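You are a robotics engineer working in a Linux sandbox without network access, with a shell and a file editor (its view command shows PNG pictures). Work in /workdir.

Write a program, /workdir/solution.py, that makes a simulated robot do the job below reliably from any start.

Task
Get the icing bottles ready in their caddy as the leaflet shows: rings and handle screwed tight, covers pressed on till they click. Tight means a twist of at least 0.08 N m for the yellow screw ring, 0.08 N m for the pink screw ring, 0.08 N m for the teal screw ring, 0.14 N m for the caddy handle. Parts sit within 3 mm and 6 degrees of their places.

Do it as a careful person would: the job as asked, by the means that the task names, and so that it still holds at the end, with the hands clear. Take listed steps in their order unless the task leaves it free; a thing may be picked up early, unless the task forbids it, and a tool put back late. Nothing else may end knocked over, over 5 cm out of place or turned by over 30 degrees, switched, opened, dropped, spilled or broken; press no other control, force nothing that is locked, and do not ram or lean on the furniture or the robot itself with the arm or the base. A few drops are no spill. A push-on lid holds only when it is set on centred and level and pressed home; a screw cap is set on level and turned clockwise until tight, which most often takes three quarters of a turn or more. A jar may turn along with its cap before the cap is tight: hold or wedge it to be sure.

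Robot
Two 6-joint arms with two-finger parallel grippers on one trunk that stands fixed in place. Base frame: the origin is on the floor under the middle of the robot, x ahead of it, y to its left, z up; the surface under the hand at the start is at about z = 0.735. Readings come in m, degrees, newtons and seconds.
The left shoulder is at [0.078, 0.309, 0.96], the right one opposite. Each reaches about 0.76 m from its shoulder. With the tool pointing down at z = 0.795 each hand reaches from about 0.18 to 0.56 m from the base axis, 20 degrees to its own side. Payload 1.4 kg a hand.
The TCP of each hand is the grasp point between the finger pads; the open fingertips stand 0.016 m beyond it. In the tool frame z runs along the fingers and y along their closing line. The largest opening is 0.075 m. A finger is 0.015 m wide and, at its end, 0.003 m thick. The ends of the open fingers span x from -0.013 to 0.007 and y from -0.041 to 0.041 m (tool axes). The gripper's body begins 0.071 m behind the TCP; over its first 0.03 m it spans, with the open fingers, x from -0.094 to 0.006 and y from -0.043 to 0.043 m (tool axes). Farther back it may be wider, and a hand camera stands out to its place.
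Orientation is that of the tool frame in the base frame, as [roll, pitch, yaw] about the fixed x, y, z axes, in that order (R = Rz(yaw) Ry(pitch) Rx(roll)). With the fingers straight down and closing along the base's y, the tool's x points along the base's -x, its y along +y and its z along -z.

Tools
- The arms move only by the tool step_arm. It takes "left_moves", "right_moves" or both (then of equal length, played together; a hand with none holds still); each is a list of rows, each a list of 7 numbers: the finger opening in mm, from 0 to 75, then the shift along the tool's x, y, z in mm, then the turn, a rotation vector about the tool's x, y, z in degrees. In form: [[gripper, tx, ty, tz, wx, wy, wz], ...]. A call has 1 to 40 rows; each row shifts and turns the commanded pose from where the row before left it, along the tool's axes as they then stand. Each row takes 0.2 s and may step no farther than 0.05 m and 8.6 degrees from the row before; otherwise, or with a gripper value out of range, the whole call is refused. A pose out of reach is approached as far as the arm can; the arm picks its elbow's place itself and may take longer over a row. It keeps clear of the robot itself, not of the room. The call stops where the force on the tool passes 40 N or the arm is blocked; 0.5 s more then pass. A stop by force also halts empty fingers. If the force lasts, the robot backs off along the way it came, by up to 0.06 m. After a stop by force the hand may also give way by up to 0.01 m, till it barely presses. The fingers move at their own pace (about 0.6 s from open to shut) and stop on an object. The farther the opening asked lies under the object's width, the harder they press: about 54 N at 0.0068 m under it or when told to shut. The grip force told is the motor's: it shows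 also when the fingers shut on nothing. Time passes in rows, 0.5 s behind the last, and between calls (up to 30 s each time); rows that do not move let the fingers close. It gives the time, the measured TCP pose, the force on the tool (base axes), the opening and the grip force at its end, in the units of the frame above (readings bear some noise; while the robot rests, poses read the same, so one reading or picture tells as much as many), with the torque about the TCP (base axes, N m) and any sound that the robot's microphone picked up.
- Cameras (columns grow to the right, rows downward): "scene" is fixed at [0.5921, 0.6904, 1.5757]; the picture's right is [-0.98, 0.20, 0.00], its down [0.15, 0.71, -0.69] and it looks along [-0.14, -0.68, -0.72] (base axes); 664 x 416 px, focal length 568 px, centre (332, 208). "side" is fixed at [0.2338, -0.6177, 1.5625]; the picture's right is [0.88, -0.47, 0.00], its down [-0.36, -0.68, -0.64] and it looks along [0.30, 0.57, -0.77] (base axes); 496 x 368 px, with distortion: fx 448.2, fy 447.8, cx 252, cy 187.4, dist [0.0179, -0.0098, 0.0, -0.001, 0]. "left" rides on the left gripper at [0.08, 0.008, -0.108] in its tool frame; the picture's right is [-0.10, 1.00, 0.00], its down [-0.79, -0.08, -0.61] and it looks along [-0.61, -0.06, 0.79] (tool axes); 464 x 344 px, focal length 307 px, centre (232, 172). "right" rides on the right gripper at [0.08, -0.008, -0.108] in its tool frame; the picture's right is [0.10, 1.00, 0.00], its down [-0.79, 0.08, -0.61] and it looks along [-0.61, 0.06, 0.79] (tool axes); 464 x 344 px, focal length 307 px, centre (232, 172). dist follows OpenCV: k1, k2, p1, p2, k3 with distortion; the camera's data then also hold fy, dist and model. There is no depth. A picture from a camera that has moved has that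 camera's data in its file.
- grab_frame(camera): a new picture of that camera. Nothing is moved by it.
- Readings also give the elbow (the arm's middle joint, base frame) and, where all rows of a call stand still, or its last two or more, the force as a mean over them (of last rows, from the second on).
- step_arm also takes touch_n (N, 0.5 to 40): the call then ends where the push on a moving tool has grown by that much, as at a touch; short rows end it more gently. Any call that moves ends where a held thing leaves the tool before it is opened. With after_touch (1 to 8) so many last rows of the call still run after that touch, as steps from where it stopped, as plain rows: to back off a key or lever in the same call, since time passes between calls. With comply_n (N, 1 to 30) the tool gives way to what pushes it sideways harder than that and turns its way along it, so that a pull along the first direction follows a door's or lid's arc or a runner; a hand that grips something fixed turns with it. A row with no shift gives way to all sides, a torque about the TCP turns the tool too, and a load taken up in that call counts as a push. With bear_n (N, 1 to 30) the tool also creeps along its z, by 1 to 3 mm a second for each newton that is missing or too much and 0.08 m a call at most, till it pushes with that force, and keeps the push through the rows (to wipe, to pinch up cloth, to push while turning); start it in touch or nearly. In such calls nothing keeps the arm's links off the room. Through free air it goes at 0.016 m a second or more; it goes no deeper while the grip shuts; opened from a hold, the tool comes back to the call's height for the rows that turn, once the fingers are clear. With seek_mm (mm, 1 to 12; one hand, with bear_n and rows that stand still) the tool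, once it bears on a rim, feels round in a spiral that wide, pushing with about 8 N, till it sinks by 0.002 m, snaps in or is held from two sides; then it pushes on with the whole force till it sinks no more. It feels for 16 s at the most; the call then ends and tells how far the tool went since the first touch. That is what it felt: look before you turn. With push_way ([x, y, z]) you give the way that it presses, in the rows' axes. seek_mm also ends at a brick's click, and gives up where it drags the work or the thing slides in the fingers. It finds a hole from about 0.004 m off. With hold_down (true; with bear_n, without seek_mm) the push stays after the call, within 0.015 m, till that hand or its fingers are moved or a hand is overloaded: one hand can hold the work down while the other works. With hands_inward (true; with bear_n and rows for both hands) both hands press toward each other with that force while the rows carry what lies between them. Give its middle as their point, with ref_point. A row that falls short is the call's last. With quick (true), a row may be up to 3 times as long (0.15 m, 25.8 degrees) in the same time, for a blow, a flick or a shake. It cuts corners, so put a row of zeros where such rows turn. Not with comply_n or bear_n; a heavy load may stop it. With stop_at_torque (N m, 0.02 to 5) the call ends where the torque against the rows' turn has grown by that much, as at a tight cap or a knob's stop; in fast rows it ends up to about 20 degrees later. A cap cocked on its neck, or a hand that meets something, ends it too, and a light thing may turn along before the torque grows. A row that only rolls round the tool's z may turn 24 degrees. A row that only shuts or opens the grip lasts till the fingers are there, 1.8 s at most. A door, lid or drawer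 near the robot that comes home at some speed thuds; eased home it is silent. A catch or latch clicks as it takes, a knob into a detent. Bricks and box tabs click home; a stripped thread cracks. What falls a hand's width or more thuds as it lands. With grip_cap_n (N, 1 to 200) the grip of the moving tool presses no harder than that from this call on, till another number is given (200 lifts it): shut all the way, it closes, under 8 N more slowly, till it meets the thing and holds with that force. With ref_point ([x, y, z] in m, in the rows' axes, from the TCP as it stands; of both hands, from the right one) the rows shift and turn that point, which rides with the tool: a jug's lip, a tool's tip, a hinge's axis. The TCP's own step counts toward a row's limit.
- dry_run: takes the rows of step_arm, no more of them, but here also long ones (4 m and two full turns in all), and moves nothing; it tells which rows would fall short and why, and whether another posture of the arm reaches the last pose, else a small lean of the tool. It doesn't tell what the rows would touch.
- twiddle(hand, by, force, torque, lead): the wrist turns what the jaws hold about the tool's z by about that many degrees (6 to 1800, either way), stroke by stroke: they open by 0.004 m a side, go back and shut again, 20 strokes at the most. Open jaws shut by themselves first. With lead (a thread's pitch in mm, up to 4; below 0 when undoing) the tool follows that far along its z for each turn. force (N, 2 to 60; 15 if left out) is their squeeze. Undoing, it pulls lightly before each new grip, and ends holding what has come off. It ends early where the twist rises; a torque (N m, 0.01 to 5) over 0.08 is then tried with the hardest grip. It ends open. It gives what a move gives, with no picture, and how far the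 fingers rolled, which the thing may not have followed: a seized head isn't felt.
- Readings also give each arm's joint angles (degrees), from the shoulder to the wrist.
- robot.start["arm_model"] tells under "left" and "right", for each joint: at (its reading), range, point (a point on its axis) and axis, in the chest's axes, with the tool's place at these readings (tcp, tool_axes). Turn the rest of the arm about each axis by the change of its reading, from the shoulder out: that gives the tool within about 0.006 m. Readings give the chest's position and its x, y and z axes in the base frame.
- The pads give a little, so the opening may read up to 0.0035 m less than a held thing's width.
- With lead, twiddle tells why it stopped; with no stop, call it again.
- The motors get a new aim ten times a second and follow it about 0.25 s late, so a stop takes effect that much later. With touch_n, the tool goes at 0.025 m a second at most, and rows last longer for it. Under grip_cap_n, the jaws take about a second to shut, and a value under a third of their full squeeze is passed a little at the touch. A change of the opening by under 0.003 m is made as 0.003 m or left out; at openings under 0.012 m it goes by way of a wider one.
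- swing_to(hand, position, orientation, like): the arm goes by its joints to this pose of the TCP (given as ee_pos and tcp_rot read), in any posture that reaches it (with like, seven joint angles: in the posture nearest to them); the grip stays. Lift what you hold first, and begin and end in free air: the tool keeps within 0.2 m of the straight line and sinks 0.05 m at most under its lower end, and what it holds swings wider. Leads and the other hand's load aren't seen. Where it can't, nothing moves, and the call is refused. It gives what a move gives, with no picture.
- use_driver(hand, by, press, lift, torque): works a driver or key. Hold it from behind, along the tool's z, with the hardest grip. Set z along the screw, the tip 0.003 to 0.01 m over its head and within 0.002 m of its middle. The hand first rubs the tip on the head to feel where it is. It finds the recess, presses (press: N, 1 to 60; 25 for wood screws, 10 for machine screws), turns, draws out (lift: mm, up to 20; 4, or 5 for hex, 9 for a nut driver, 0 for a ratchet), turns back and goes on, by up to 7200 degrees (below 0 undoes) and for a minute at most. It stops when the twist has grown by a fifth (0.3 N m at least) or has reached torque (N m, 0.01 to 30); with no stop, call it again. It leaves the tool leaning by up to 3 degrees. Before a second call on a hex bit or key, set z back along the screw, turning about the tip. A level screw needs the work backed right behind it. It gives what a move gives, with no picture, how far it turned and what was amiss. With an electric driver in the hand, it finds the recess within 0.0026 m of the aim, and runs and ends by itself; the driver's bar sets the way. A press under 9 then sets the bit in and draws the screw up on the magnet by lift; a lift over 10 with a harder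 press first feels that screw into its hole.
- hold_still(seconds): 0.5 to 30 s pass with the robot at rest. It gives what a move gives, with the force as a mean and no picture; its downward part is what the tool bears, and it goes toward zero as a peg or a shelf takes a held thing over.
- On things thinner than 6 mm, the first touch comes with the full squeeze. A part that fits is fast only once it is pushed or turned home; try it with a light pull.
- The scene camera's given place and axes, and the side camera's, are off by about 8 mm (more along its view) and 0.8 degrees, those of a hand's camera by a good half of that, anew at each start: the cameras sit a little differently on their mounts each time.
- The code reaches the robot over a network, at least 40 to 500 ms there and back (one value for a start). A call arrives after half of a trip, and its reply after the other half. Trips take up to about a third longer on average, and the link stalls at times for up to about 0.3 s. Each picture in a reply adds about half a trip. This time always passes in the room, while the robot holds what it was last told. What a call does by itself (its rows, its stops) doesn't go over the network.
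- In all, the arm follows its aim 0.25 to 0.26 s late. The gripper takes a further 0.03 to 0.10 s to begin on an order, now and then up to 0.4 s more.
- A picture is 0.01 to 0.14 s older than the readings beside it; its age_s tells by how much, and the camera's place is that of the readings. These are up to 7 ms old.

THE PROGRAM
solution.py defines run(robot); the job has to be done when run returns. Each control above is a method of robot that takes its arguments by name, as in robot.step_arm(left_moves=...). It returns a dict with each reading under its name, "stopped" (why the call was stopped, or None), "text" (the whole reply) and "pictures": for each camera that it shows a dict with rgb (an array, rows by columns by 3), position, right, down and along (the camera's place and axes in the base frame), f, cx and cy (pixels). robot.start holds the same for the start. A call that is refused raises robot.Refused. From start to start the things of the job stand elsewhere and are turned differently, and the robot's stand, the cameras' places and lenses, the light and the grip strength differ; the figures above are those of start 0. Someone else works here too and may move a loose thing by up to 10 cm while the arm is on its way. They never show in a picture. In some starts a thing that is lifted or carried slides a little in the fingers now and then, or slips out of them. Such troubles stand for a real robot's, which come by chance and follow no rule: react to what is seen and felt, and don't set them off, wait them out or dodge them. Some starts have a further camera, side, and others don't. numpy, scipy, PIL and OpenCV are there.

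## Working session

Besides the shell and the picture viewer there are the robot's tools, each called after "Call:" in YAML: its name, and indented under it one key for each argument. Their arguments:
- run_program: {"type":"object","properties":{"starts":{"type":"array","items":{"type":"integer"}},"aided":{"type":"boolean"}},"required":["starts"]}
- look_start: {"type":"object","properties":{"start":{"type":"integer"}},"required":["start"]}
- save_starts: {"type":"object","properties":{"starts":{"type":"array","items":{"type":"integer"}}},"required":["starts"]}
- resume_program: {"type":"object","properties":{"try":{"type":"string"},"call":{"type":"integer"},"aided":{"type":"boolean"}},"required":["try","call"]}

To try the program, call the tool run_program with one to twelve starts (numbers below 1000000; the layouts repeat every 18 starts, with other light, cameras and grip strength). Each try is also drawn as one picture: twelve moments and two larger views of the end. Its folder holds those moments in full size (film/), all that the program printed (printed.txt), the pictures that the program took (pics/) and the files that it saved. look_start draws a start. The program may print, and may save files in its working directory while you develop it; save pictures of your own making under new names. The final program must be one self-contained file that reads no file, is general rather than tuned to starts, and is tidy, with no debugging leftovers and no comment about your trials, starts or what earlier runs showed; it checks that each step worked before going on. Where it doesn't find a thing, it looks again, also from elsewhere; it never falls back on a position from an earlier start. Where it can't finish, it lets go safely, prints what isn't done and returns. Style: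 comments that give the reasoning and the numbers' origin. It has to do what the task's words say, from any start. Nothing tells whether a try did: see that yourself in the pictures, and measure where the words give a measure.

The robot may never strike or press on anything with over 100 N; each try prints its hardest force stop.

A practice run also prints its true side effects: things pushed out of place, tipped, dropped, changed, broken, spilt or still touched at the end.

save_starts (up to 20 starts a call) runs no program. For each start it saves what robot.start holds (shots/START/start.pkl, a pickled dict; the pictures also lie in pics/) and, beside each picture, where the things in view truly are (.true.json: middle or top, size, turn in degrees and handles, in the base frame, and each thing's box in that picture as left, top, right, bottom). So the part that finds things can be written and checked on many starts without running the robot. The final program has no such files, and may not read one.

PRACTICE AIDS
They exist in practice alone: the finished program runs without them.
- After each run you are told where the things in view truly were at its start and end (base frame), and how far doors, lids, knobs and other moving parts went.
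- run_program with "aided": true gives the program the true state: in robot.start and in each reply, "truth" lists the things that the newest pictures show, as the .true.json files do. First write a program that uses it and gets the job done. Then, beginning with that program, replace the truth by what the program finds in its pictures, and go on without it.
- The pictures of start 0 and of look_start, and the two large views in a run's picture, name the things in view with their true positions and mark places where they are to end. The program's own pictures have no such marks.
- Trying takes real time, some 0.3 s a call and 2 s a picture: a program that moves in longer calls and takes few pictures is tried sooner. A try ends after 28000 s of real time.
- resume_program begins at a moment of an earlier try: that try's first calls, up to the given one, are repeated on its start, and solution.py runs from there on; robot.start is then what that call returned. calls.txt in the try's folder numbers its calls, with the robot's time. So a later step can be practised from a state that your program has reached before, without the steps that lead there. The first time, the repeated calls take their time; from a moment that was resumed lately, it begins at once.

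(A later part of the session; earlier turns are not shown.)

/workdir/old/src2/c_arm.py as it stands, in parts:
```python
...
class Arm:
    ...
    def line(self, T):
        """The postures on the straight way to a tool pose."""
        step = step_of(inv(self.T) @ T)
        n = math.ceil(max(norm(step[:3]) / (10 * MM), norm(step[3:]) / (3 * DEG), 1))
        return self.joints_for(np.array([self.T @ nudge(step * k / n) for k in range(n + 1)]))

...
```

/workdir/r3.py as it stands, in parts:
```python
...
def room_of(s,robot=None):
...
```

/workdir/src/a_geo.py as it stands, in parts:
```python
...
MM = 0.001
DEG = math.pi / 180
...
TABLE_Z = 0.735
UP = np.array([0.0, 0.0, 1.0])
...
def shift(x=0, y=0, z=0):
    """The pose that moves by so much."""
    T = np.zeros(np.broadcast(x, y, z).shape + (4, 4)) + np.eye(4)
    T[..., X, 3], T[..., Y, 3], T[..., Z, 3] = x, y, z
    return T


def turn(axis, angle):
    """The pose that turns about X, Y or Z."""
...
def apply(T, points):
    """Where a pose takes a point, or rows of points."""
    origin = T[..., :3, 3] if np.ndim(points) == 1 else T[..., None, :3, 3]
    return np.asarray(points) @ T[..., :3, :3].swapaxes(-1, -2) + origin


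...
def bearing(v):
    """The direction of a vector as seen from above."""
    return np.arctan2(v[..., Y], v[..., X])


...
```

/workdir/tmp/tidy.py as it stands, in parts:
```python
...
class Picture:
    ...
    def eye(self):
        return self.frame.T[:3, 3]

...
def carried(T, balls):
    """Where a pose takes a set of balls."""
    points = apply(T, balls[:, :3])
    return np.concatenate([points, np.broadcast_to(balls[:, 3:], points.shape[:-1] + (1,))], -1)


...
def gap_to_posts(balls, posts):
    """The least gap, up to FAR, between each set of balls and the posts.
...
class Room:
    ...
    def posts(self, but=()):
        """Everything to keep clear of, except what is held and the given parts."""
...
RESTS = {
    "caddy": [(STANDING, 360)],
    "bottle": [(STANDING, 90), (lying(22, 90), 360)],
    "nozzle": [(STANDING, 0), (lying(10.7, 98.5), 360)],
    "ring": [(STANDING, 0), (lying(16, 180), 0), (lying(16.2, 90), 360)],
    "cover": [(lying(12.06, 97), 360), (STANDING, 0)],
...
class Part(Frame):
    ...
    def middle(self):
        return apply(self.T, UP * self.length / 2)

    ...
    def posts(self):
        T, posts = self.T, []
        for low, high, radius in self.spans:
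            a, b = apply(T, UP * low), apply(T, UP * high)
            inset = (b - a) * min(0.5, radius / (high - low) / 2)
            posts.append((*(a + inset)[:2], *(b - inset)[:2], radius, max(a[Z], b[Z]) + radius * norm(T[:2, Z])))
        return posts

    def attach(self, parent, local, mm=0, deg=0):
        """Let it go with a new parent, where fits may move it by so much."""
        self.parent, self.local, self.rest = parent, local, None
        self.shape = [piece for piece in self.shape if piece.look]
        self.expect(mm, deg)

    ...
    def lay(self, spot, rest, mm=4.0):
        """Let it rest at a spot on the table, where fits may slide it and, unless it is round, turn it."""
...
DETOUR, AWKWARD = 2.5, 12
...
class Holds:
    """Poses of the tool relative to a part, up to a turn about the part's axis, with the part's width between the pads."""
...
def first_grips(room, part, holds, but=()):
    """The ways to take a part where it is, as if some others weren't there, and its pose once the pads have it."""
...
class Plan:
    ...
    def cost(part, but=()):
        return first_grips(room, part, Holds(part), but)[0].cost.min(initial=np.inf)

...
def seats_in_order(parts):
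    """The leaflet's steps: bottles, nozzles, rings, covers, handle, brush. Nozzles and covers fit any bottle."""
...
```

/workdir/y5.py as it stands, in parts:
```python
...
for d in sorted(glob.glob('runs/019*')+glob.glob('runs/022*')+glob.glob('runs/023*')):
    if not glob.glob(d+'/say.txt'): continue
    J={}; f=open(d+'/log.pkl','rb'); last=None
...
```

```bash
cd /workdir; ls runs | sed 's/_start.*//' | sort | uniq -c | tr '\n' ';'; echo; for f in runs/*/say.txt; do awk -v f=$f '/^== step/{st=$3" "$4" "$5} /TROUBLE|  find /{print f,st,":",substr($0,1,230)}' $f; done | sed 's/runs\///; s/\/say.txt//' | grep -E "^0(1[4-9]|2)" | cut -c1-260
```

```text
      1 002;      1 003;      3 004;      4 005;     12 006;      2 007;      1 008;      2 009;      1 010;      9 011;      2 012;      6 013;      1 014;      1 015;     12 016;      1 017;     12 018;     12 019;     12 022;     12 023;     12 024;
014_start3 9 t 1222 : TROUBLE the cover is not where it was [None, None] [-2.2 -0.2 -0.7] y-12 t97 foot 12
014_start3 9 t 1222 :   find cover [('0.75', 0, array([271.8, 122.8, 745.2])), ('0.24', 0, array([ 406.8, -168.7,  745.2])), ('0.18', 0, array([303.5, 289.7, 745.2]))]
014_start3 11 t 2554 : TROUBLE the cover is not where it was [None, None] [-1.8  1.8 -1.0] y104 t2 foot 152
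014_start3 11 t 2554 :   find cover [('0.29', 0, array([339.3,  58.3, 745.2])), ('0.26', 1, array([ 347.4, -406.9,  750.5])), ('0.19', 0, array([625.1, 166.0, 745.2]))]
014_start3 11 t 2554 :   find cover [('0.26', 1, array([ 347.4, -406.9,  750.5])), ('0.19', 0, array([625.2, 166.0, 745.2])), ('0.18', 0, array([314.6, 281.9, 745.2]))]
014_start3 11 t 2554 :   find cover [('0.43', 0, array([316.5, 296.0, 745.1])), ('0.22', 0, array([621.0, 163.7, 745.2])), ('0.18', 1, array([ 346.9, -407.8,  750.5]))]
014_start3 11 t 2554 : TROUBLE no way was found to take the cover to its place [None, None] [ -80.5  248.0 -114.9] y97 t0 foot 109
014_start3 11 t 2554 : TROUBLE no way was found to take the cover to its place [None, None] [ -80.5  248.0 -114.9] y97 t0 foot 109
014_start3 11 t 2554 : TROUBLE no way was found to take the cover to its place [None, None] [ -80.5  248.0 -114.9] y97 t0 foot 109
015_start13 13 t 1045 : TROUBLE the brush did not go in [None, None] [ 1.8 -0.4 -2.9] y40 t5 foot 40
015_start13 13 t 1045 : TROUBLE the brush did not go in [None, None] [ 0.8 -0.6 -1.2] y36 t27 foot 50
015_start13 13 t 1045 : TROUBLE the brush did not go in [None, None] [ 3.4 -3.8 -2.9] y38 t28 foot 36
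015_start13 13 t 1045 : TROUBLE the left arm was stopped on its way: None [None, None] [-1.8 -2.8 -1.7] y38 t31 foot 165
016_start0 0 pink bottle : TROUBLE the pink bottle is not where it was [None, None] [0.1 1.8 0.0] y37 t0 foot 0
016_start0 0 pink bottle :   find pink bottle [('0.37', 0, array([642.9,  81.3, 785.6])), ('0.07', 1, array([671.3,  64.2, 757.0])), ('0.06', 1, array([673.6,  99.3, 756.9]))] [0.1 1.8 0.0] y37 t0 foot 0
016_start0 2 teal bottle : TROUBLE the left arm was stopped on its way: stopped in row 6 (left hand): the held thing left the tool; the commanded pose is now the measured one ['stopped in row 6 (left hand): the held thing left the tool; the commanded pose i
016_start0 2 teal bottle :   find teal bottle [('0.43', 1, array([535.3, 231.9, 756.9])), ('0.07', 0, array([515.7, 226.4, 786.0])), ('0.06', 1, array([726.7,  75.1, 757.0]))] [-77.1 -33.3  29.0] y-146 t90 foot 0
016_start0 4 nozzle t : TROUBLE the nozzle is not where it was [None, 'stopped in row 2 (right hand): the held thing left the tool; the commanded pose is now the measured one'] [ 6.1 -6.6 -2.1] y55 t15 foot -1
016_start0 4 nozzle t :   find nozzle [('0.55', 0, array([ 709.4, -291.7,  751.9])), ('0.32', 1, array([ 453.0, -575.5,  743.2])), ('0.29', 1, array([ 525.8, -574.5,  743.2]))] [ 2.1 -6.6 -0.1] y54 t0 foot 0
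016_start0 10 cover t : TROUBLE the right arm was stopped on its way: stopped in row 4 (right hand): the held thing left the tool; the commanded pose is now the measured one [None, 'stopped in row 4 (right hand): the held thing left the tool; the command
016_start0 10 cover t :   find cover [('0.15', 0, array([ 375.8, -421.1,  745.1])), ('0.13', 0, array([ 393.9, -428.4,  745.2])), ('0.01', 0, array([ 234.9, -304.5,  745.2]))] [  26.1 -137.2   -0.8] y19 t97 foot -2
016_start0 10 cover t :   find cover [('0.14', 0, array([ 389.7, -412.5,  745.2])), ('0.11', 0, array([ 748.0, -400.1,  745.2])), ('0.01', 0, array([ 231.1, -309.8,  745.2]))] [  26.1 -137.2   -0.8] y19 t97 foot -2
016_start0 10 cover t :   find cover [('0.27', 1, array([365.0, 300.2, 750.5])), ('0.17', 0, array([481.7, 296.9, 745.2])), ('0.14', 0, array([461.8, 297.0, 745.2]))] [  26.1 -137.2   -0.8] y19 t97 foot -2
016_start0 10 cover t : TROUBLE the cover was not found again [None, None] [  26.1 -137.2   -0.8] y19 t97 foot -2
016_start0 10 cover t : TROUBLE no way was found to take the cover to its place [None, None] [  26.1 -137.2   -0.8] y19 t97 foot -2
016_start0 10 cover t : TROUBLE no way was found to take the cover to its place [None, None] [  26.1 -137.2   -0.8] y19 t97 foot -2
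016_start0 10 cover t : TROUBLE no way was found to take the cover to its place [None, None] [  26.1 -137.2   -0.8] y19 t97 foot -2
016_start0 10 cover t : TROUBLE no way was found to take the cover to its place [None, None] [  26.1 -137.2   -0.8] y19 t97 foot -2
016_start0 10 cover t : TROUBLE no way was found to take the cover to its place [None, None] [  26.1 -137.2   -0.8] y19 t97 foot -2
016_start0 10 cover t : TROUBLE no way was found to take the cover to its place [None, None] [  26.1 -137.2   -0.8] y19 t97 foot -2
016_start1 12 handle t : TROUBLE no clear way for the right arm [None, None] [-1.3  0.0 -0.2] y-8 t87 foot -7
016_start1 12 handle t : TROUBLE no clear way for the right arm [None, None] [-1.3  0.0 -0.2] y-8 t87 foot -7
016_start1 12 handle t : TROUBLE no clear way for the right arm [None, None] [-1.3  0.0 -0.2] y-8 t87 foot -7
016_start1 12 handle t : TROUBLE no clear way for the right arm [None, None] [-1.3  0.0 -0.2] y-8 t87 foot -7
016_start1 12 handle t : TROUBLE no clear way for the right arm [None, None] [-1.3  0.0 -0.2] y-8 t87 foot -7
016_start1 12 handle t : TROUBLE no clear way for the right arm [None, None] [-1.3  0.0 -0.2] y-8 t87 foot -7
016_start1 12 handle t : TROUBLE no clear way for the right arm [None, None] [-1.3  0.0 -0.2] y-8 t87 foot -7
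016_start1 12 handle t : TROUBLE no clear way for the right arm [None, None] [-1.3  0.0 -0.2] y-8 t87 foot -7
016_start10 12 handle t : TROUBLE the handle is not where it was [None, None] [32.1  9.3 73.6] y58 t87 foot 20
016_start10 12 handle t : TROUBLE the handle is not where it was [None, None] [31.6  9.2 73.5] y58 t87 foot 20
016_start10 12 handle t : TROUBLE the handle is not where it was [None, None] [31.6  9.3 73.5] y58 t87 foot 20
016_start10 12 handle t : TROUBLE the handle is not where it was [None, None] [31.9  9.5 73.6] y58 t87 foot 20
016_start10 12 handle t : TROUBLE the handle is not where it was [None, None] [31.9  9.8 73.6] y58 t87 foot 20
016_start10 12 handle t : TROUBLE the handle is not where it was [None, None] [31.9  9.6 73.6] y58 t87 foot 20
016_start10 12 handle t : TROUBLE the handle is not where it was [None, None] [31.9  9.6 73.6] y58 t87 foot 20
016_start10 12 handle t : TROUBLE the handle is not where it was [None, None] [31.9  9.5 73.6] y58 t87 foot 20
016_start11 0 pink bottle : TROUBLE the left arm was stopped on its way: stopped in row 6 (left hand): the held thing left the tool; the commanded pose is now the measured one ['stopped in row 6 (left hand): the held thing left the tool; the commanded pose i
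016_start11 0 pink bottle :   find pink bottle [('0.33', 1, array([328.0,  62.0, 756.8])), ('0.08', 0, array([317.0,  76.3, 786.0]))] [ 9.5 69.7 29.0] y-26 t90 foot 0
016_start11 0 pink bottle : TROUBLE the pink bottle is not where it was [None, None] [ 6.2  2.4 -0.3] y12 t90 foot 0
016_start11 0 pink bottle :   find pink bottle [('0.33', 1, array([320.0,  60.8, 756.8])), ('0.09', 0, array([317.4,  71.3, 786.0]))] [ 6.2  2.4 -0.3] y12 t90 foot 0
016_start11 7 yellow ring : TROUBLE the yellow ring is not where it was [None, None] [-4.5 59.5  0.1] y-144 t0 foot 0
016_start11 7 yellow ring :   find yellow ring [('0.67', 0, array([633.8,  28.7, 742.7])), ('0.01', 2, array([750.6,  90.2, 751.2])), ('0.01', 2, array([ 763.2, -137.7,  751.2]))] [-4.5 59.5  0.1] y-144 t0 foot 0
016_start11 8 teal ring : TROUBLE the teal ring is not where it was [None, None] [-6.6  1.0 -2.4] y6 t4 foot 100
016_start11 8 teal ring : TROUBLE the teal ring is not where it was [None, None] [-7.2 -0.4 -2.5] y6 t4 foot 100
016_start11 8 teal ring : TROUBLE the teal ring is not where it was [None, None] [-7.6  0.4 -2.5] y6 t4 foot 100
016_start11 8 teal ring : TROUBLE the teal ring is not where it was [None, None] [-6.6 -1.2 -2.4] y6 t4 foot 100
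016_start11 12 handle t : TROUBLE the handle did not go in [None, None] [ 0.4  0.8 -2.3] y178 t1 foot 50
016_start11 12 handle t : TROUBLE the handle did not go in [None, None] [ 0.2 -1.5 -0.4] y-161 t1 foot 49
016_start11 12 handle t : TROUBLE the handle did not go in [None, None] [ 0.5  0.7 -0.9] y-180 t1 foot 52
016_start11 12 handle t : TROUBLE the handle did not go in [None, None] [ 0.3 -1.4 -0.0] y-169 t1 foot 52
016_start11 12 handle t : TROUBLE the handle did not go in [None, None] [ 0.6 -1.2 -0.5] y-169 t1 foot 54
016_start11 12 handle t : TROUBLE the handle did not go in [None, None] [ 0.8 -1.9  0.3] y-170 t1 foot 52
016_start11 12 handle t : TROUBLE the handle did not go in [None, None] [ 0.5 -0.7 -0.3] y-170 t1 foot 53
016_start11 12 handle t : TROUBLE the handle did not go in [None, None] [ 1.3 -1.6 -1.0] y-170 t1 foot 55
016_start12 0 teal bottle : TROUBLE the teal bottle is not where it was [None, None] [ 0.0  1.0 -0.1] y156 t0 foot 0
016_start12 0 teal bottle :   find teal bottle [('0.33', 0, array([628.2,  27.5, 785.8])), ('0.12', 1, array([652.3,   5.5, 757.0])), ('0.06', 1, array([656.1,  48.5, 757.0]))] [ 0.0  1.0 -0.1] y156 t0 foot 0
016_start12 5 nozzle t : TROUBLE the nozzle is not where it was [None, None] [-20.7 -73.6  -0.2] y30 t0 foot 0
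016_start12 5 nozzle t :   find nozzle [('0.58', 0, array([ 450.5, -176.8,  751.9])), ('0.24', 1, array([ 442.4, -437.4,  743.2])), ('0.22', 1, array([ 463.5, -466.8,  743.2]))] [-20.7 -73.6  -0.2] y30 t0 foot 0
016_start12 11 cover t : TROUBLE the left arm was stopped on its way: None [None, None] [-0.1 -1.2  0.4] y151 t3 foot 152
016_start12 11 cover t : TROUBLE the left arm was stopped on its way: None [None, None] [-0.6 -0.5  0.4] y151 t3 foot 151
016_start12 11 cover t : TROUBLE the left arm was stopped on its way: None [None, None] [-0.4 -1.1  0.6] y151 t3 foot 152
016_start12 11 cover t : TROUBLE the left arm was stopped on its way: None [None, None] [-1.0 -0.5  0.4] y151 t3 foot 153
016_start12 11 cover t : TROUBLE the left arm was stopped on its way: None [None, None] [-1.1 -1.2 -0.3] y151 t3 foot 152
016_start12 11 cover t : TROUBLE the left arm was stopped on its way: None [None, None] [ 0.2 -1.9  0.3] y151 t3 foot 153
016_start12 11 cover t : TROUBLE the left arm was stopped on its way: None [None, None] [-0.9 -0.5  0.1] y151 t3 foot 152
016_start12 11 cover t : TROUBLE the left arm was stopped on its way: None [None, None] [-0.6 -0.9 -0.1] y151 t3 foot 153
016_start3 12 handle t : TROUBLE the handle is not where it was [None, None] [ 8.4  4.7 -0.2] y180 t87 foot -11
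016_start3 12 handle t :   find handle [('0.55', 0, array([280.5, -87.9, 746.9])), ('0.10', 0, array([197.1,  19.4, 746.7])), ('0.10', 0, array([367.7, 376.5, 746.7]))] [ 8.4  4.7 -0.2] y180 t87 foot -11
016_start3 13 brush t : TROUBLE the brush is not where it was [None, None] [ 3.7  3.8 -2.4] y-89 t5 foot 5
016_start3 13 brush t :   find brush [('0.34', 0, array([334.2, 297.7, 793.5])), ('0.18', 1, array([338.3, 310.7, 740.5])), ('0.14', 1, array([358.3, 269.1, 740.5]))] [ 3.7  3.8 -2.4] y-89 t5 foot 5
016_start3 13 brush t : TROUBLE the brush did not go in [None, None] [ 2.0 -2.7  1.5] y53 t5 foot 30
016_start3 13 brush t : TROUBLE the brush sits askew [None, None] [ 3.3 -0.7  1.7] y73 t0 foot 8
016_start3 13 brush t : TROUBLE the brush sits askew [None, None] [0.0 3.4 1.5] y72 t0 foot 8
016_start3 13 brush t : TROUBLE the brush sits askew [None, None] [0.2 0.9 1.8] y72 t0 foot 8
016_start3 13 brush t : TROUBLE the brush sits askew [None, None] [-0.5  1.9  1.4] y72 t0 foot 8
016_start3 13 brush t : TROUBLE the brush is not where it was [None, None] [ 2.0 -1.2  1.4] y72 t4 foot 8
016_start3 13 brush t :   find brush [] [ 2.0 -1.2  1.4] y72 t4 foot 8
016_start3 13 brush t :   find brush [] [ 2.0 -1.2  1.4] y72 t4 foot 8
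016_start3 13 brush t :   find brush [('0.07', 1, array([697.9, 166.2, 740.5])), ('0.07', 1, array([ 672.0, -497.7,  740.5])), ('0.06', 1, array([714.1, 158.3, 740.5]))] [ 2.0 -1.2  1.4] y72 t4 foot 8
016_start3 13 brush t : TROUBLE the brush was not found again [None, None] [ 2.0 -1.2  1.4] y72 t4 foot 8
016_start4 12 handle t : TROUBLE the handle did not come tight [None, None] [-33.8  67.7  71.7] y50 t113 foot -8
016_start4 12 handle t : TROUBLE the handle is not where it was [None, None] [-33.9  67.8  71.7] y50 t113 foot -8
016_start4 12 handle t : TROUBLE the handle is not where it was [None, None] [-34.5  67.7  71.6] y50 t113 foot -8
016_start4 12 handle t : TROUBLE the handle is not where it was [None, None] [-34.9  67.9  71.6] y50 t113 foot -8
016_start4 12 handle t : TROUBLE the handle is not where it was [None, None] [-34.8  68.0  71.8] y50 t113 foot -8
016_start4 12 handle t : TROUBLE the handle is not where it was [None, None] [-34.7  68.0  71.8] y50 t113 foot -8
016_start4 12 handle t : TROUBLE the handle is not where it was [None, None] [-34.9  68.0  71.8] y50 t113 foot -8
016_start4 12 handle t : TROUBLE the handle is not where it was [None, None] [-35.2  67.9  71.7] y50 t113 foot -8
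016_start5 12 handle t : TROUBLE no way was found to take the handle to its place [None, None] [ 2.3  2.2 -0.2] y-92 t87 foot -7
016_start5 12 handle t : TROUBLE no way was found to take the handle to its place [None, None] [ 2.3  2.2 -0.2] y-92 t87 foot -7
016_start5 12 handle t : TROUBLE no way was found to take the handle to its place [None, None] [ 2.3  2.2 -0.2] y-92 t87 foot -7
016_start5 12 handle t : TROUBLE no way was found to take the handle to its place [None, None] [ 2.3  2.2 -0.2] y-92 t87 foot -7
016_start5 12 handle t : TROUBLE no way was found to take the handle to its place [None, None] [ 2.3  2.2 -0.2] y-92 t87 foot -7
016_start5 12 handle t : TROUBLE no way was found to take the handle to its place [None, None] [ 2.3  2.2 -0.2] y-92 t87 foot -7
016_start5 12 handle t : TROUBLE no way was found to take the handle to its place [None, None] [ 2.3  2.2 -0.2] y-92 t87 foot -7
016_start5 12 handle t : TROUBLE no way was found to take the handle to its place [None, None] [ 2.3  2.2 -0.2] y-92 t87 foot -7
016_start6 13 brush t : TROUBLE the brush is not where it was [None, None] [-0.1 -0.8 -2.5] y-90 t0 foot 5
016_start6 13 brush t :   find brush [('0.41', 0, array([390.4, 395.6, 793.6])), ('0.18', 1, array([409.7, 427.8, 740.5])), ('0.14', 1, array([389.4, 401.6, 740.5]))] [-0.1 -0.8 -2.5] y-90 t0 foot 5
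016_start6 13 brush t : TROUBLE the brush sits askew [None, None] [-0.4 -1.0  0.8] y-140 t0 foot 8
016_start6 13 brush t : TROUBLE the brush sits askew [None, None] [ 0.8 -2.3  0.7] y-140 t0 foot 8
016_start6 13 brush t : TROUBLE the brush sits askew [None, None] [ 5.1 -0.8  1.8] y-141 t0 foot 8
016_start6 13 brush t : TROUBLE the brush sits askew [None, None] [ 5.5 -1.8  1.7] y-142 t0 foot 8
< truncated lines 114-166 >
...0 12 handle t : TROUBLE no clear way for the left arm [None, None] [-1.1  1.2  1.6] y92 t87 foot 42
018_start10 12 handle t : TROUBLE no clear way for the left arm [None, None] [-1.0  1.0  2.0] y92 t87 foot 42
018_start10 12 handle t : TROUBLE no clear way for the left arm [None, None] [-2.0  2.2  2.0] y93 t87 foot 42
018_start10 12 handle t : TROUBLE no clear way for the left arm [None, None] [-1.9  2.1  2.1] y93 t87 foot 42
018_start10 12 handle t : TROUBLE no clear way for the left arm [None, None] [-1.9  2.0  2.1] y93 t87 foot 42
018_start10 12 handle t : TROUBLE no clear way for the left arm [None, None] [-1.8  1.7  1.4] y93 t87 foot 43
018_start14 0 pink bottle : TROUBLE the fingers did not get round the pink bottle [None, None] [ 1.4 -0.4 -0.1] y-30 t0 foot 0
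018_start15 0 pink bottle : TROUBLE the pink bottle did not go in [None, None] [ 4.3 -4.8 -0.5] y1 t2 foot 47
018_start15 3 nozzle t : TROUBLE the nozzle is not where it was [None, None] [47.3 52.4 -0.2] y104 t0 foot 0
018_start15 3 nozzle t :   find nozzle [('0.48', 0, array([ 389.0, -335.7,  751.8])), ('0.29', 1, array([452.4, 170.4, 743.2])), ('0.26', 1, array([ 505.2, -413.4,  743.2]))] [47.3 52.4 -0.2] y104 t0 foot 0
018_start15 12 handle t : TROUBLE the handle is not where it was [None, None] [ 0.2 -0.2  4.8] y112 t91 foot -15
018_start15 12 handle t :   find handle [('0.31', 0, array([302.4,  -9.3, 747.0])), ('0.10', 0, array([249.2, -18.3, 746.9])), ('0.07', 0, array([ 234.6, -102.5,  746.9]))] [ 0.2 -0.2  4.8] y112 t91 foot -15
018_start16 8 yellow ring : TROUBLE the fingers did not get round the yellow ring [None, None] [ 0.2 -0.4 -1.2] y160 t0 foot 100
018_start16 9 cover t : TROUBLE the cover is not where it was [None, None] [-59.6   0.7  -0.8] y-23 t97 foot -7
018_start16 9 cover t :   find cover [('0.65', 0, array([ 463.7, -360.0,  745.3])), ('0.16', 1, array([ 445.7, -415.6,  750.5])), ('0.01', 1, array([ 232.4, -294.0,  750.5]))] [-59.6   0.7  -0.8] y-23 t97 foot -7
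018_start17 0 pink bottle : TROUBLE the pink bottle is not where it was ['stopped in row 7 (right hand): the held thing left the tool; the commanded pose is now the measured one', 'stopped in row 7 (right hand): the held thing left the tool; the commanded po
018_start17 0 pink bottle :   find pink bottle [('0.26', 0, array([485.8,  80.1, 786.0]))] [4.7 0.8 0.0] y-84 t0 foot 0
018_start2 2 teal bottle : TROUBLE the fingers did not get round the teal bottle [None, None] [ 1.2  0.3 -0.3] y104 t0 foot 0
018_start2 9 cover t : TROUBLE the fingers did not get round the cover [None, None] [-1.4  1.8 -0.7] y-112 t97 foot -2
018_start2 12 handle t : TROUBLE the fingers did not get round the handle [None, None] [-0.6 -1.1  0.9] y41 t87 foot -11
018_start5 6 pink ring : TROUBLE the fingers did not get round the pink ring [None, None] [ 1.1  1.1 -0.8] y22 t0 foot 100
018_start5 6 pink ring : TROUBLE turning the pink ring was stopped: stopped in row 1 (left hand): the held thing left the tool; the commanded pose is now the measured one ['stopped in row 1 (left hand): the held thing left the tool; the commanded pose is 
018_start5 8 yellow ring : TROUBLE turning the yellow ring was stopped: stopped in row 8 (left hand): the held thing left the tool; the commanded pose is now the measured one ['stopped in row 8 (left hand): the held thing left the tool; the commanded pose i
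018_start7 6 pink ring : TROUBLE the fingers did not get round the pink ring [None, None] [-0.3  1.1 -0.9] y160 t0 foot 100
018_start8 4 nozzle t : TROUBLE the nozzle is not where it was [None, None] [-95.9   0.2  -0.2] y-177 t0 foot 0
018_start8 4 nozzle t :   find nozzle [('0.53', 0, array([511.4, 254.3, 751.8])), ('0.34', 1, array([369.8, -67.2, 743.2])), ('0.30', 1, array([379.3, -97.3, 743.2]))] [-95.9   0.2  -0.2] y-177 t0 foot 0
019_start102 0 teal bottle : TROUBLE the teal bottle is not where it was [None, None] -
019_start102 0 teal bottle :   find teal bottle [('0.34', 0, array([627.8,  27.8, 785.8])), ('0.13', 1, array([650.2,   7.6, 757.0])), ('0.06', 1, array([657.9,  48.9, 757.0]))] -
019_start103 10 cover t : TROUBLE the cover is not where it was [None, None] -
019_start103 10 cover t :   find cover [('0.66', 0, array([ 302.2, -204.8,  745.2])), ('0.10', 0, array([ 388.2, -313.2,  745.2])), ('0.07', 0, array([ 235.1, -351.4,  745.2]))] -
019_start104 5 nozzle t : TROUBLE the left arm was stopped on its way: stopped in row 11 (left hand): the held thing left the tool; the commanded pose is now the measured one ['stopped in row 11 (left hand): the held thing left the tool; the commanded pose
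019_start104 5 nozzle t :   find nozzle [('0.51', 0, array([443.3, 339.9, 751.8])), ('0.26', 0, array([380.3, 408.9, 751.8])), ('0.23', 0, array([362.4, 396.5, 751.8]))] -
019_start104 10 cover t : TROUBLE the cover is not where it was ['stopped in row 8 (right hand): the held thing left the tool; the commanded pose is now the measured one', 'stopped in row 8 (right hand): the held thing left the tool; the commanded pose is 
019_start104 10 cover t :   find cover [('0.69', 0, array([362.3,  18.3, 745.4])), ('0.28', 1, array([ 393.6, -307.6,  750.5])), ('0.05', 0, array([234.5, -69.2, 745.2]))] -
019_start105 12 handle t : TROUBLE the handle is not where it was [None, None] -
019_start105 12 handle t :   find handle [('0.29', 0, array([300.1, -14.4, 746.9])), ('0.07', 0, array([294.1, 108.2, 746.9])), ('0.07', 0, array([644.3,  -1.7, 746.9]))] -
019_start107 13 brush t : TROUBLE the right arm was stopped on its way: None [None, None] -
019_start108 0 pink bottle : TROUBLE the pink bottle is not where it was [None, None] -
019_start108 0 pink bottle :   find pink bottle [('0.35', 0, array([642.5,  82.2, 785.9])), ('0.10', 1, array([671.3,  64.3, 757.0])), ('0.06', 1, array([676.6, 102.8, 757.0]))] -
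019_start108 0 pink bottle : TROUBLE the hand was stopped on its way to the pink bottle: stopped in row 7 (left hand): the arm was blocked (hand on something outside); the commanded pose is now the measured one ['stopped in row 7 (left hand): the arm was bloc
019_start108 7 yellow ring : TROUBLE the yellow ring is not where it was [None, None] -
019_start108 7 yellow ring :   find yellow ring [('0.73', 0, array([ 678.2, -130.4,  742.9])), ('0.02', 0, array([783.4, 133.5, 743.0])), ('0.01', 2, array([ 745.8, -101.1,  751.2]))] -
019_start111 6 pink ring : TROUBLE turning the pink ring was stopped: stopped in row 7 (left hand): the held thing left the tool; the commanded pose is now the measured one ['stopped in row 7 (left hand): the held thing left the tool; the commanded pose is 
022_start300 0 teal bottle : TROUBLE the teal bottle is not where it was [None, None] -
022_start300 0 teal bottle :   find teal bottle [('0.45', 0, array([627.0,  27.8, 785.6])), ('0.23', 1, array([653.3,  10.5, 756.9])), ('0.14', 1, array([651.1,  48.9, 757.0]))] -
022_start305 8 teal ring : TROUBLE the teal ring is not where it was [None, None] -
022_start305 8 teal ring :   find teal ring [('0.73', 0, array([ 311.1, -238.7,  743.1])), ('0.00', 0, array([725.4,   3.4, 743.0])), ('0.00', 2, array([708.7,  -0.1, 751.2]))] -
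022_start305 9 cover t : TROUBLE the cover is not where it was [None, None] -
022_start305 9 cover t :   find cover [('0.73', 0, array([ 312.9, -376.9,  745.3])), ('0.24', 0, array([ 563.4, -231.2,  745.2])), ('0.10', 0, array([ 342.1, -510.9,  745.2]))] -
022_start305 13 brush t : TROUBLE the right arm was stopped on its way: None [None, None] -
022_start306 5 nozzle t : TROUBLE the nozzle is not where it was [None, None] -
022_start306 5 nozzle t :   find nozzle [('0.55', 0, array([ 605.7, -226.4,  751.8])), ('0.20', 1, array([ 494.4, -395.9,  743.2])), ('0.11', 1, array([ 516.2, -416.2,  743.2]))] -
022_start307 8 teal ring : TROUBLE the teal ring is not where it was [None, None] -
022_start307 8 teal ring :   find teal ring [('0.75', 0, array([ 402.6, -226.7,  742.8]))] -
022_start308 5 nozzle t : TROUBLE the nozzle is not where it was [None, None] -
022_start308 5 nozzle t :   find nozzle [('0.63', 0, array([393.5, -76.7, 751.9])), ('0.20', 1, array([399.8, -93.1, 743.2])), ('0.15', 1, array([371.9, -76.5, 743.2]))] -
022_start308 10 cover t : TROUBLE the right arm was stopped on its way: stopped in row 9 (right hand): the held thing left the tool; the commanded pose is now the measured one ['stopped in row 9 (right hand): the held thing left the tool; the commanded pos
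022_start308 10 cover t :   find cover [('0.65', 0, array([ 452.9, -218.1,  745.6])), ('0.20', 0, array([408.7, 261.6, 745.2])), ('0.06', 0, array([ 428.1, -423.1,  745.2]))] -
022_start310 4 nozzle t : TROUBLE the nozzle is not where it was ['stopped in row 7 (left hand): the held thing left the tool; the commanded pose is now the measured one', 'stopped in row 7 (left hand): the held thing left the tool; the commanded pose is n
022_start310 4 nozzle t :   find nozzle [('0.62', 0, array([445.6, -44.9, 751.8])), ('0.17', 1, array([496.7,  -2.1, 743.2])), ('0.15', 1, array([496.3, -25.9, 743.2]))] -
023_start500 8 teal ring : TROUBLE the teal ring is not where it was [None, None] [-47.0 -85.1   0.1] y0 t0 foot 0
023_start500 8 teal ring :   find teal ring [('0.80', 0, array([ 461.0, -152.9,  742.9]))] [-47.0 -85.1   0.1] y0 t0 foot 0
023_start500 11 cover t : TROUBLE the cover is not where it was [None, None] [-1.0  0.9 -0.4] y-161 t97 foot -2
023_start500 11 cover t :   find cover [('0.66', 0, array([308.8, 133.4, 745.3])), ('0.05', 1, array([ 374.7, -313.2,  750.5])), ('0.02', 1, array([547.0, 156.8, 750.5]))] [-1.0  0.9 -0.4] y-161 t97 foot -2
023_start501 1 yellow bottle : TROUBLE the handle is not where it was [None, None] [0.1 0.2 0.1] y29 t0 foot 0
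023_start501 1 yellow bottle :   find handle [('0.28', 0, array([295.7,  -7.4, 746.8])), ('0.04', 0, array([ 247.6, -137.9,  746.9])), ('0.03', 0, array([248.4,  60.1, 747.1]))] [0.3 0.8 4.6] y112 t91 foot -15
023_start501 10 cover t : TROUBLE the cover is not where it was [None, None] [-43.1 -71.4  -0.6] y-167 t97 foot -7
023_start501 10 cover t :   find cover [('0.50', 0, array([ 382.9, -216.3,  745.2])), ('0.00', 0, array([ 231.6, -270.9,  745.2])), ('0.00', 0, array([ 212.5, -262.0,  745.2]))] [-43.1 -71.4  -0.6] y-167 t97 foot -7
023_start501 11 cover t : TROUBLE the cover is not where it was [None, None] [ 0.8 -0.1 -0.7] y-93 t97 foot -2
023_start501 11 cover t :   find cover [('0.59', 0, array([ 429.6, -356.1,  745.3])), ('0.01', 0, array([ 239.8, -400.6,  745.2])), ('0.01', 0, array([ 394.8, -521.3,  745.2]))] [ 0.8 -0.1 -0.7] y-93 t97 foot -2
023_start502 2 yellow bottle : TROUBLE the yellow bottle did not go in [None, None] [-1.0 -0.8  2.2] y-179 t2 foot 43
023_start504 6 pink ring : TROUBLE the fingers did not get round the pink ring [None, None] [ 0.1  0.1 -0.6] y-80 t0 foot 100
023_start505 0 pink bottle : TROUBLE the yellow ring is not where it was ['stopped in row 6 (right hand): the held thing left the tool; the commanded pose is now the measured one', 'stopped in row 6 (right hand): the held thing left the tool; the commanded po
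023_start505 0 pink bottle :   find yellow ring [('0.63', 1, array([316.0,   8.6, 742.8]))] [-17.8  45.6   0.0] y-102 t180 foot 0
023_start505 7 yellow ring : TROUBLE the yellow ring is not where it was [None, None] [-38.1  -6.0  -0.8] y10 t90 foot -4
023_start505 7 yellow ring :   find yellow ring [('0.65', 2, array([ 336.4, -231.7,  751.2]))] [-39.1  -6.0  -0.8] y10 t90 foot -3
023_start506 0 pink bottle : TROUBLE the left arm was stopped on its way: stopped in row 7 (left hand): the held thing left the tool; the commanded pose is now the measured one ['stopped in row 7 (left hand): the held thing left the tool; the commanded pose i
023_start506 0 pink bottle :   find teal bottle [('0.40', 1, array([533.7, 188.6, 756.8]))] [89.6  1.9 29.0] y90 t90 foot 0
023_start506 0 pink bottle : TROUBLE the cover is not where it was [None, None] [ 0.2  0.2 -0.0] y-158 t0 foot 0
023_start506 0 pink bottle :   find cover [('0.10', 0, array([ 442.0, -435.7,  745.2])), ('0.10', 1, array([ 443.6, -410.3,  750.5])), ('0.02', 0, array([469.5, 125.7, 745.2]))] [-15.4  30.9  -0.8] y-128 t97 foot -7
023_start506 0 pink bottle :   find cover [('0.51', 0, array([738.5,  18.1, 745.3])), ('0.13', 0, array([ 442.2, -431.8,  745.1])), ('0.10', 1, array([ 444.9, -410.9,  750.5]))] [-15.4  30.9  -0.8] y-128 t97 foot -7
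023_start506 0 pink bottle : TROUBLE the left arm was stopped on its way: stopped in row 6 (left hand): the held thing left the tool; the commanded pose is now the measured one ['stopped in row 6 (left hand): the held thing left the tool; the commanded pose i
023_start506 0 pink bottle :   find pink bottle [('0.53', 1, array([370.2, 233.0, 756.8])), ('0.09', 0, array([370.7, 234.9, 786.0]))] [ -4.9 -48.1  29.0] y-162 t90 foot 0
023_start506 0 pink bottle : TROUBLE the pink bottle is not where it was ['stopped in row 6 (left hand): the held thing left the tool; the commanded pose is now the measured one', 'stopped in row 6 (left hand): the held thing left the tool; the commanded pose
023_start506 0 pink bottle :   find pink bottle [('0.51', 1, array([381.8, 235.1, 757.1])), ('0.08', 0, array([388.5, 225.3, 786.0]))] [-3.6 -2.1 29.0] y-163 t90 foot 0
023_start506 8 teal ring : TROUBLE the teal ring is not where it was [None, None] [-97.0   5.8   0.0] y150 t0 foot 0
023_start506 8 teal ring :   find teal ring [('0.82', 0, array([519.8, -93.9, 742.9])), ('0.00', 1, array([837.1, -60.7, 743.0]))] [-97.0   5.8   0.0] y150 t0 foot 0
023_start506 9 cover t : TROUBLE no way was found to move the cover [None, None] [ 1.5 -0.9 -0.7] y-128 t97 foot -7
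023_start506 9 cover t : TROUBLE no way was found to move the cover [None, None] [ 1.5 -0.9 -0.7] y-128 t97 foot -7
023_start506 9 cover t : TROUBLE no way was found to move the cover [None, None] [ 1.5 -0.9 -0.7] y-128 t97 foot -7
023_start506 9 cover t : TROUBLE no way was found to move the cover [None, None] [ 1.5 -0.9 -0.7] y-128 t97 foot -7
023_start506 9 cover t : TROUBLE no way was found to move the cover [None, None] [ 1.5 -0.9 -0.7] y-128 t97 foot -7
023_start506 9 cover t : TROUBLE no way was found to move the cover [None, None] [ 1.5 -0.9 -0.7] y-128 t97 foot -7
023_start506 9 cover t : TROUBLE no way was found to move the cover [None, None] [ 1.5 -0.9 -0.7] y-128 t97 foot -7
023_start506 9 cover t : TROUBLE no way was found to move the cover [None, None] [ 1.5 -0.9 -0.7] y-128 t97 foot -7
023_start506 9 cover t : TROUBLE no way was found to move the cover [None, None] [ 1.5 -0.9 -0.7] y-128 t97 foot -7
023_start506 9 cover t : TROUBLE no way was found to move the cover [None, None] [ 1.5 -0.9 -0.7] y-128 t97 foot -7
023_start509 12 handle t : TROUBLE the handle is not where it was [None, None] [-0.2  0.1 -0.0] y161 t87 foot -11
023_start509 12 handle t :   find handle [('0.69', 0, array([372.2, 128.6, 746.9])), ('0.07', 0, array([642.8,  87.2, 746.9])), ('0.04', 0, array([732.7, 168.9, 746.9]))] [-0.2  0.1 -0.0] y161 t87 foot -11
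```

```bash
cd /workdir; cat > z2.py <<'E'
from r3 import *
# fallen parts: how often is there no grip at all?
kind=sys.argv[1]; N=int(sys.argv[2]); tot=bad=awk=0
def samples(room,p,rng,N):
    o=p.middle.copy(); keep=(p.parent,p.local,p.rest); out=[]
    while len(out)<N:
        d=rng.uniform(0,2*np.pi)
        if kind=='bottle': r=rng.uniform(45,95)*MM; yaw=d+rng.normal()*20*DEG; rest=1
        else: r=abs(rng.normal())*40*MM; yaw=rng.uniform(0,2*np.pi); rest=rng.choice(len(RESTS[kind])) if kind!='brush' else 1
        if kind=='cover': rest=0
        if kind=='handle': r*=0.4; yaw=bearing(keep[0].local[:3,X])+rng.normal()*15*DEG
        m=o[:2]+r*np.array([np.cos(d),np.sin(d)])
        loc=RESTS[kind][rest][0]; mid=apply(loc,UP*p.length/2)
        spot=shift(*m,TABLE_Z)@turn(Z,yaw)@shift(-mid[0],-mid[1],0)
        b=carried(spot@loc,p.balls); b[:,3]*=0.8
        if gap_to_posts(b,room.posts([p])[6:])>0 and (b[:,0]+b[:,3]).max()<0.70 and b[:,0].min()>0.2: out.append((spot,rest))
    return out
if __name__=='__main__':
  for s in sys.argv[3:]:
    room=room_of(s); rng=np.random.default_rng(int(s)); line=[]
    for seat in seats_in_order(room.parts):
        p=seat.part
        if p.kind==kind:
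            o=p.middle.copy(); h=Holds(p); c=[]
            for spot,rest in samples(room,p,rng,N):
                p.lay(spot,rest); g=first_grips(room,p,h)[0].cost.min(initial=np.inf); c.append(g)
                if np.isinf(g): print('   none',s,p.name,(p.middle[:2]/MM).round(),'rest',rest,'yaw %.0f'%(bearing(spot[:3,X])/DEG),flush=True)
            c=np.array(c); tot+=N; bad+=np.isinf(c).sum(); awk+=((c>AWKWARD)&np.isfinite(c)).sum()
            line.append('%s (%.0f,%.0f) none %d awk %d'%(p.name,o[0]/MM,o[1]/MM,np.isinf(c).sum(),((c>AWKWARD)&np.isfinite(c)).sum()))
        p.attach(seat,np.eye(4))
    print(s,' | '.join(line),flush=True)
  print(kind,'total',tot,'none',bad,'awkward',awk)
E
(time python3 z2.py bottle 12 0 1 2 3 4 5 6 7 8 > tmp/z2a.txt) 2>&1 | grep real & (python3 z2.py bottle 12 9 10 11 12 13 14 15 16 17 > tmp/z2b.txt); wait; cat tmp/z2a.txt tmp/z2b.txt
```

```text
Still running in the background as job /tmp/bash_jobs.1000/8dd38d0318e5 (pid 14298).
```

```bash
cd /workdir; cat tmp/z2a.txt tmp/z2b.txt
```

```text
   none 0 pink bottle [671.0  45.0] rest 1 yaw -76
   none 0 pink bottle [622.0 145.0] rest 1 yaw 105
   none 0 pink bottle [618.0  22.0] rest 1 yaw -115
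   none 0 pink bottle [629.0  12.0] rest 1 yaw -93
   none 0 pink bottle [658.0  28.0] rest 1 yaw -87
   none 0 pink bottle [671.0 169.0] rest 1 yaw 84
   none 0 pink bottle [645.0  12.0] rest 1 yaw -83
   none 0 pink bottle [657.0  18.0] rest 1 yaw -99
   none 0 pink bottle [620.0  -7.0] rest 1 yaw -92
   none 0 yellow bottle [504.0 259.0] rest 1 yaw -150
   none 0 teal bottle [374.0 170.0] rest 1 yaw 179
   none 0 teal bottle [494.0 250.0] rest 1 yaw 60
   none 0 teal bottle [487.0 255.0] rest 1 yaw 51
0 pink bottle (642,82) none 9 awk 1 | yellow bottle (538,289) none 1 awk 0 | teal bottle (454,199) none 3 awk 0
   none 1 pink bottle [ 332.0 -137.0] rest 1 yaw -169
   none 1 pink bottle [481.0 -80.0] rest 1 yaw 34
   none 1 yellow bottle [621.0 159.0] rest 1 yaw 62
   none 1 yellow bottle [595.0 158.0] rest 1 yaw 74
   none 1 yellow bottle [636.0  32.0] rest 1 yaw -107
   none 1 yellow bottle [533.0 121.0] rest 1 yaw 141
   none 1 yellow bottle [544.0 100.0] rest 1 yaw 158
   none 1 teal bottle [ 587.0 -128.0] rest 1 yaw -82
   none 1 teal bottle [632.0 -80.0] rest 1 yaw -34
   none 1 teal bottle [ 617.0 -130.0] rest 1 yaw -70
1 pink bottle (424,-131) none 2 awk 0 | yellow bottle (593,100) none 5 awk 0 | teal bottle (573,-69) none 3 awk 0
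   none 2 pink bottle [420.0 227.0] rest 1 yaw 56
   none 2 yellow bottle [432.0 242.0] rest 1 yaw 149
   none 2 teal bottle [617.0 260.0] rest 1 yaw 100
   none 2 teal bottle [599.0 267.0] rest 1 yaw 86
2 pink bottle (358,186) none 1 awk 0 | yellow bottle (470,181) none 1 awk 0 | teal bottle (620,192) none 2 awk 0
   none 3 pink bottle [287.0 169.0] rest 1 yaw 84
   none 3 teal bottle [380.0 130.0] rest 1 yaw -114
   none 3 teal bottle [369.0 240.0] rest 1 yaw 151
   none 3 teal bottle [356.0 250.0] rest 1 yaw 170
   none 3 teal bottle [453.0 166.0] rest 1 yaw -52
   none 3 teal bottle [456.0 273.0] rest 1 yaw 80
   none 3 teal bottle [469.0 146.0] rest 1 yaw -2
3 pink bottle (271,84) none 1 awk 0 | teal bottle (418,199) none 6 awk 0 | yellow bottle (337,195) none 0 awk 0
   none 9 pink bottle [429.0 193.0] rest 1 yaw -147
   none 9 yellow bottle [507.0 312.0] rest 1 yaw -147
   none 9 yellow bottle [653.0 345.0] rest 1 yaw 29
   none 9 teal bottle [622.0  96.0] rest 1 yaw 145
   none 9 teal bottle [609.0  88.0] rest 1 yaw 87
   none 9 teal bottle [661.0 -34.0] rest 1 yaw -95
   none 9 teal bottle [655.0 -32.0] rest 1 yaw -102
9 pink bottle (468,250) none 1 awk 0 | yellow bottle (571,348) none 2 awk 0 | teal bottle (680,29) none 4 awk 0
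   none 10 pink bottle [340.0 190.0] rest 1 yaw -172
   none 10 teal bottle [361.0 237.0] rest 1 yaw 15
   none 10 yellow bottle [643.0 162.0] rest 1 yaw -80
   none 10 yellow bottle [594.0 340.0] rest 1 yaw 91
10 pink bottle (413,228) none 1 awk 0 | teal bottle (297,229) none 1 awk 0 | yellow bottle (622,251) none 2 awk 0
   none 11 yellow bottle [643.0 258.0] rest 1 yaw 76
   none 11 yellow bottle [658.0 124.0] rest 1 yaw -72
   none 11 teal bottle [360.0 246.0] rest 1 yaw 23
11 pink bottle (323,151) none 0 awk 0 | yellow bottle (631,198) none 2 awk 0 | teal bottle (308,236) none 1 awk 0
   none 12 teal bottle [654.0  84.0] rest 1 yaw 40
   none 12 teal bottle [656.0  -7.0] rest 1 yaw -41
   none 12 teal bottle [672.0 -19.0] rest 1 yaw -78
   none 12 teal bottle [648.0 -47.0] rest 1 yaw -85
   none 12 teal bottle [643.0  77.0] rest 1 yaw 68
   none 12 teal bottle [668.0 102.0] rest 1 yaw 73
   none 12 teal bottle [556.0  12.0] rest 1 yaw -175
   none 12 teal bottle [616.0  83.0] rest 1 yaw 91
12 teal bottle (627,28) none 8 awk 0 | yellow bottle (501,261) none 0 awk 0 | pink bottle (522,72) none 0 awk 0
   none 13 pink bottle [315.0 242.0] rest 1 yaw 102
   none 13 pink bottle [361.0 231.0] rest 1 yaw 49
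   none 13 pink bottle [402.0 235.0] rest 1 yaw 21
   none 13 pink bottle [258.0 224.0] rest 1 yaw 176
13 pink bottle (319,194) none 4 awk 0 | teal bottle (322,451) none 0 awk 0 | yellow bottle (356,293) none 0 awk 0
   none 14 pink bottle [643.0 220.0] rest 1 yaw -92
   none 14 pink bottle [614.0 222.0] rest 1 yaw -111
   none 14 yellow bottle [334.0 202.0] rest 1 yaw -131
14 pink bottle (612,275) none 2 awk 0 | yellow bottle (395,232) none 1 awk 0 | teal bottle (424,462) none 0 awk 0
   none 15 pink bottle [668.0 183.0] rest 1 yaw 85
   none 15 pink bottle [673.0 167.0] rest 1 yaw 74
   none 15 pink bottle [668.0 159.0] rest 1 yaw 100
   none 15 teal bottle [ 619.0 -323.0] rest 1 yaw -85
15 pink bottle (672,104) none 3 awk 1 | yellow bottle (511,231) none 0 awk 0 | teal bottle (588,-275) none 1 awk 0
16 pink bottle (429,236) none 0 awk 0 | teal bottle (379,-42) none 0 awk 0 | yellow bottle (547,326) none 0 awk 0
   none 17 pink bottle [524.0  52.0] rest 1 yaw -22
   none 17 yellow bottle [657.0  96.0] rest 1 yaw -130
   none 17 yellow bottle [674.0 105.0] rest 1 yaw -80
   none 17 yellow bottle [651.0 119.0] rest 1 yaw -121
17 pink bottle (485,77) none 1 awk 0 | yellow bottle (695,173) none 3 awk 0 | teal bottle (289,-82) none 0 awk 0
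bottle total 324 none 37 awkward 1
```

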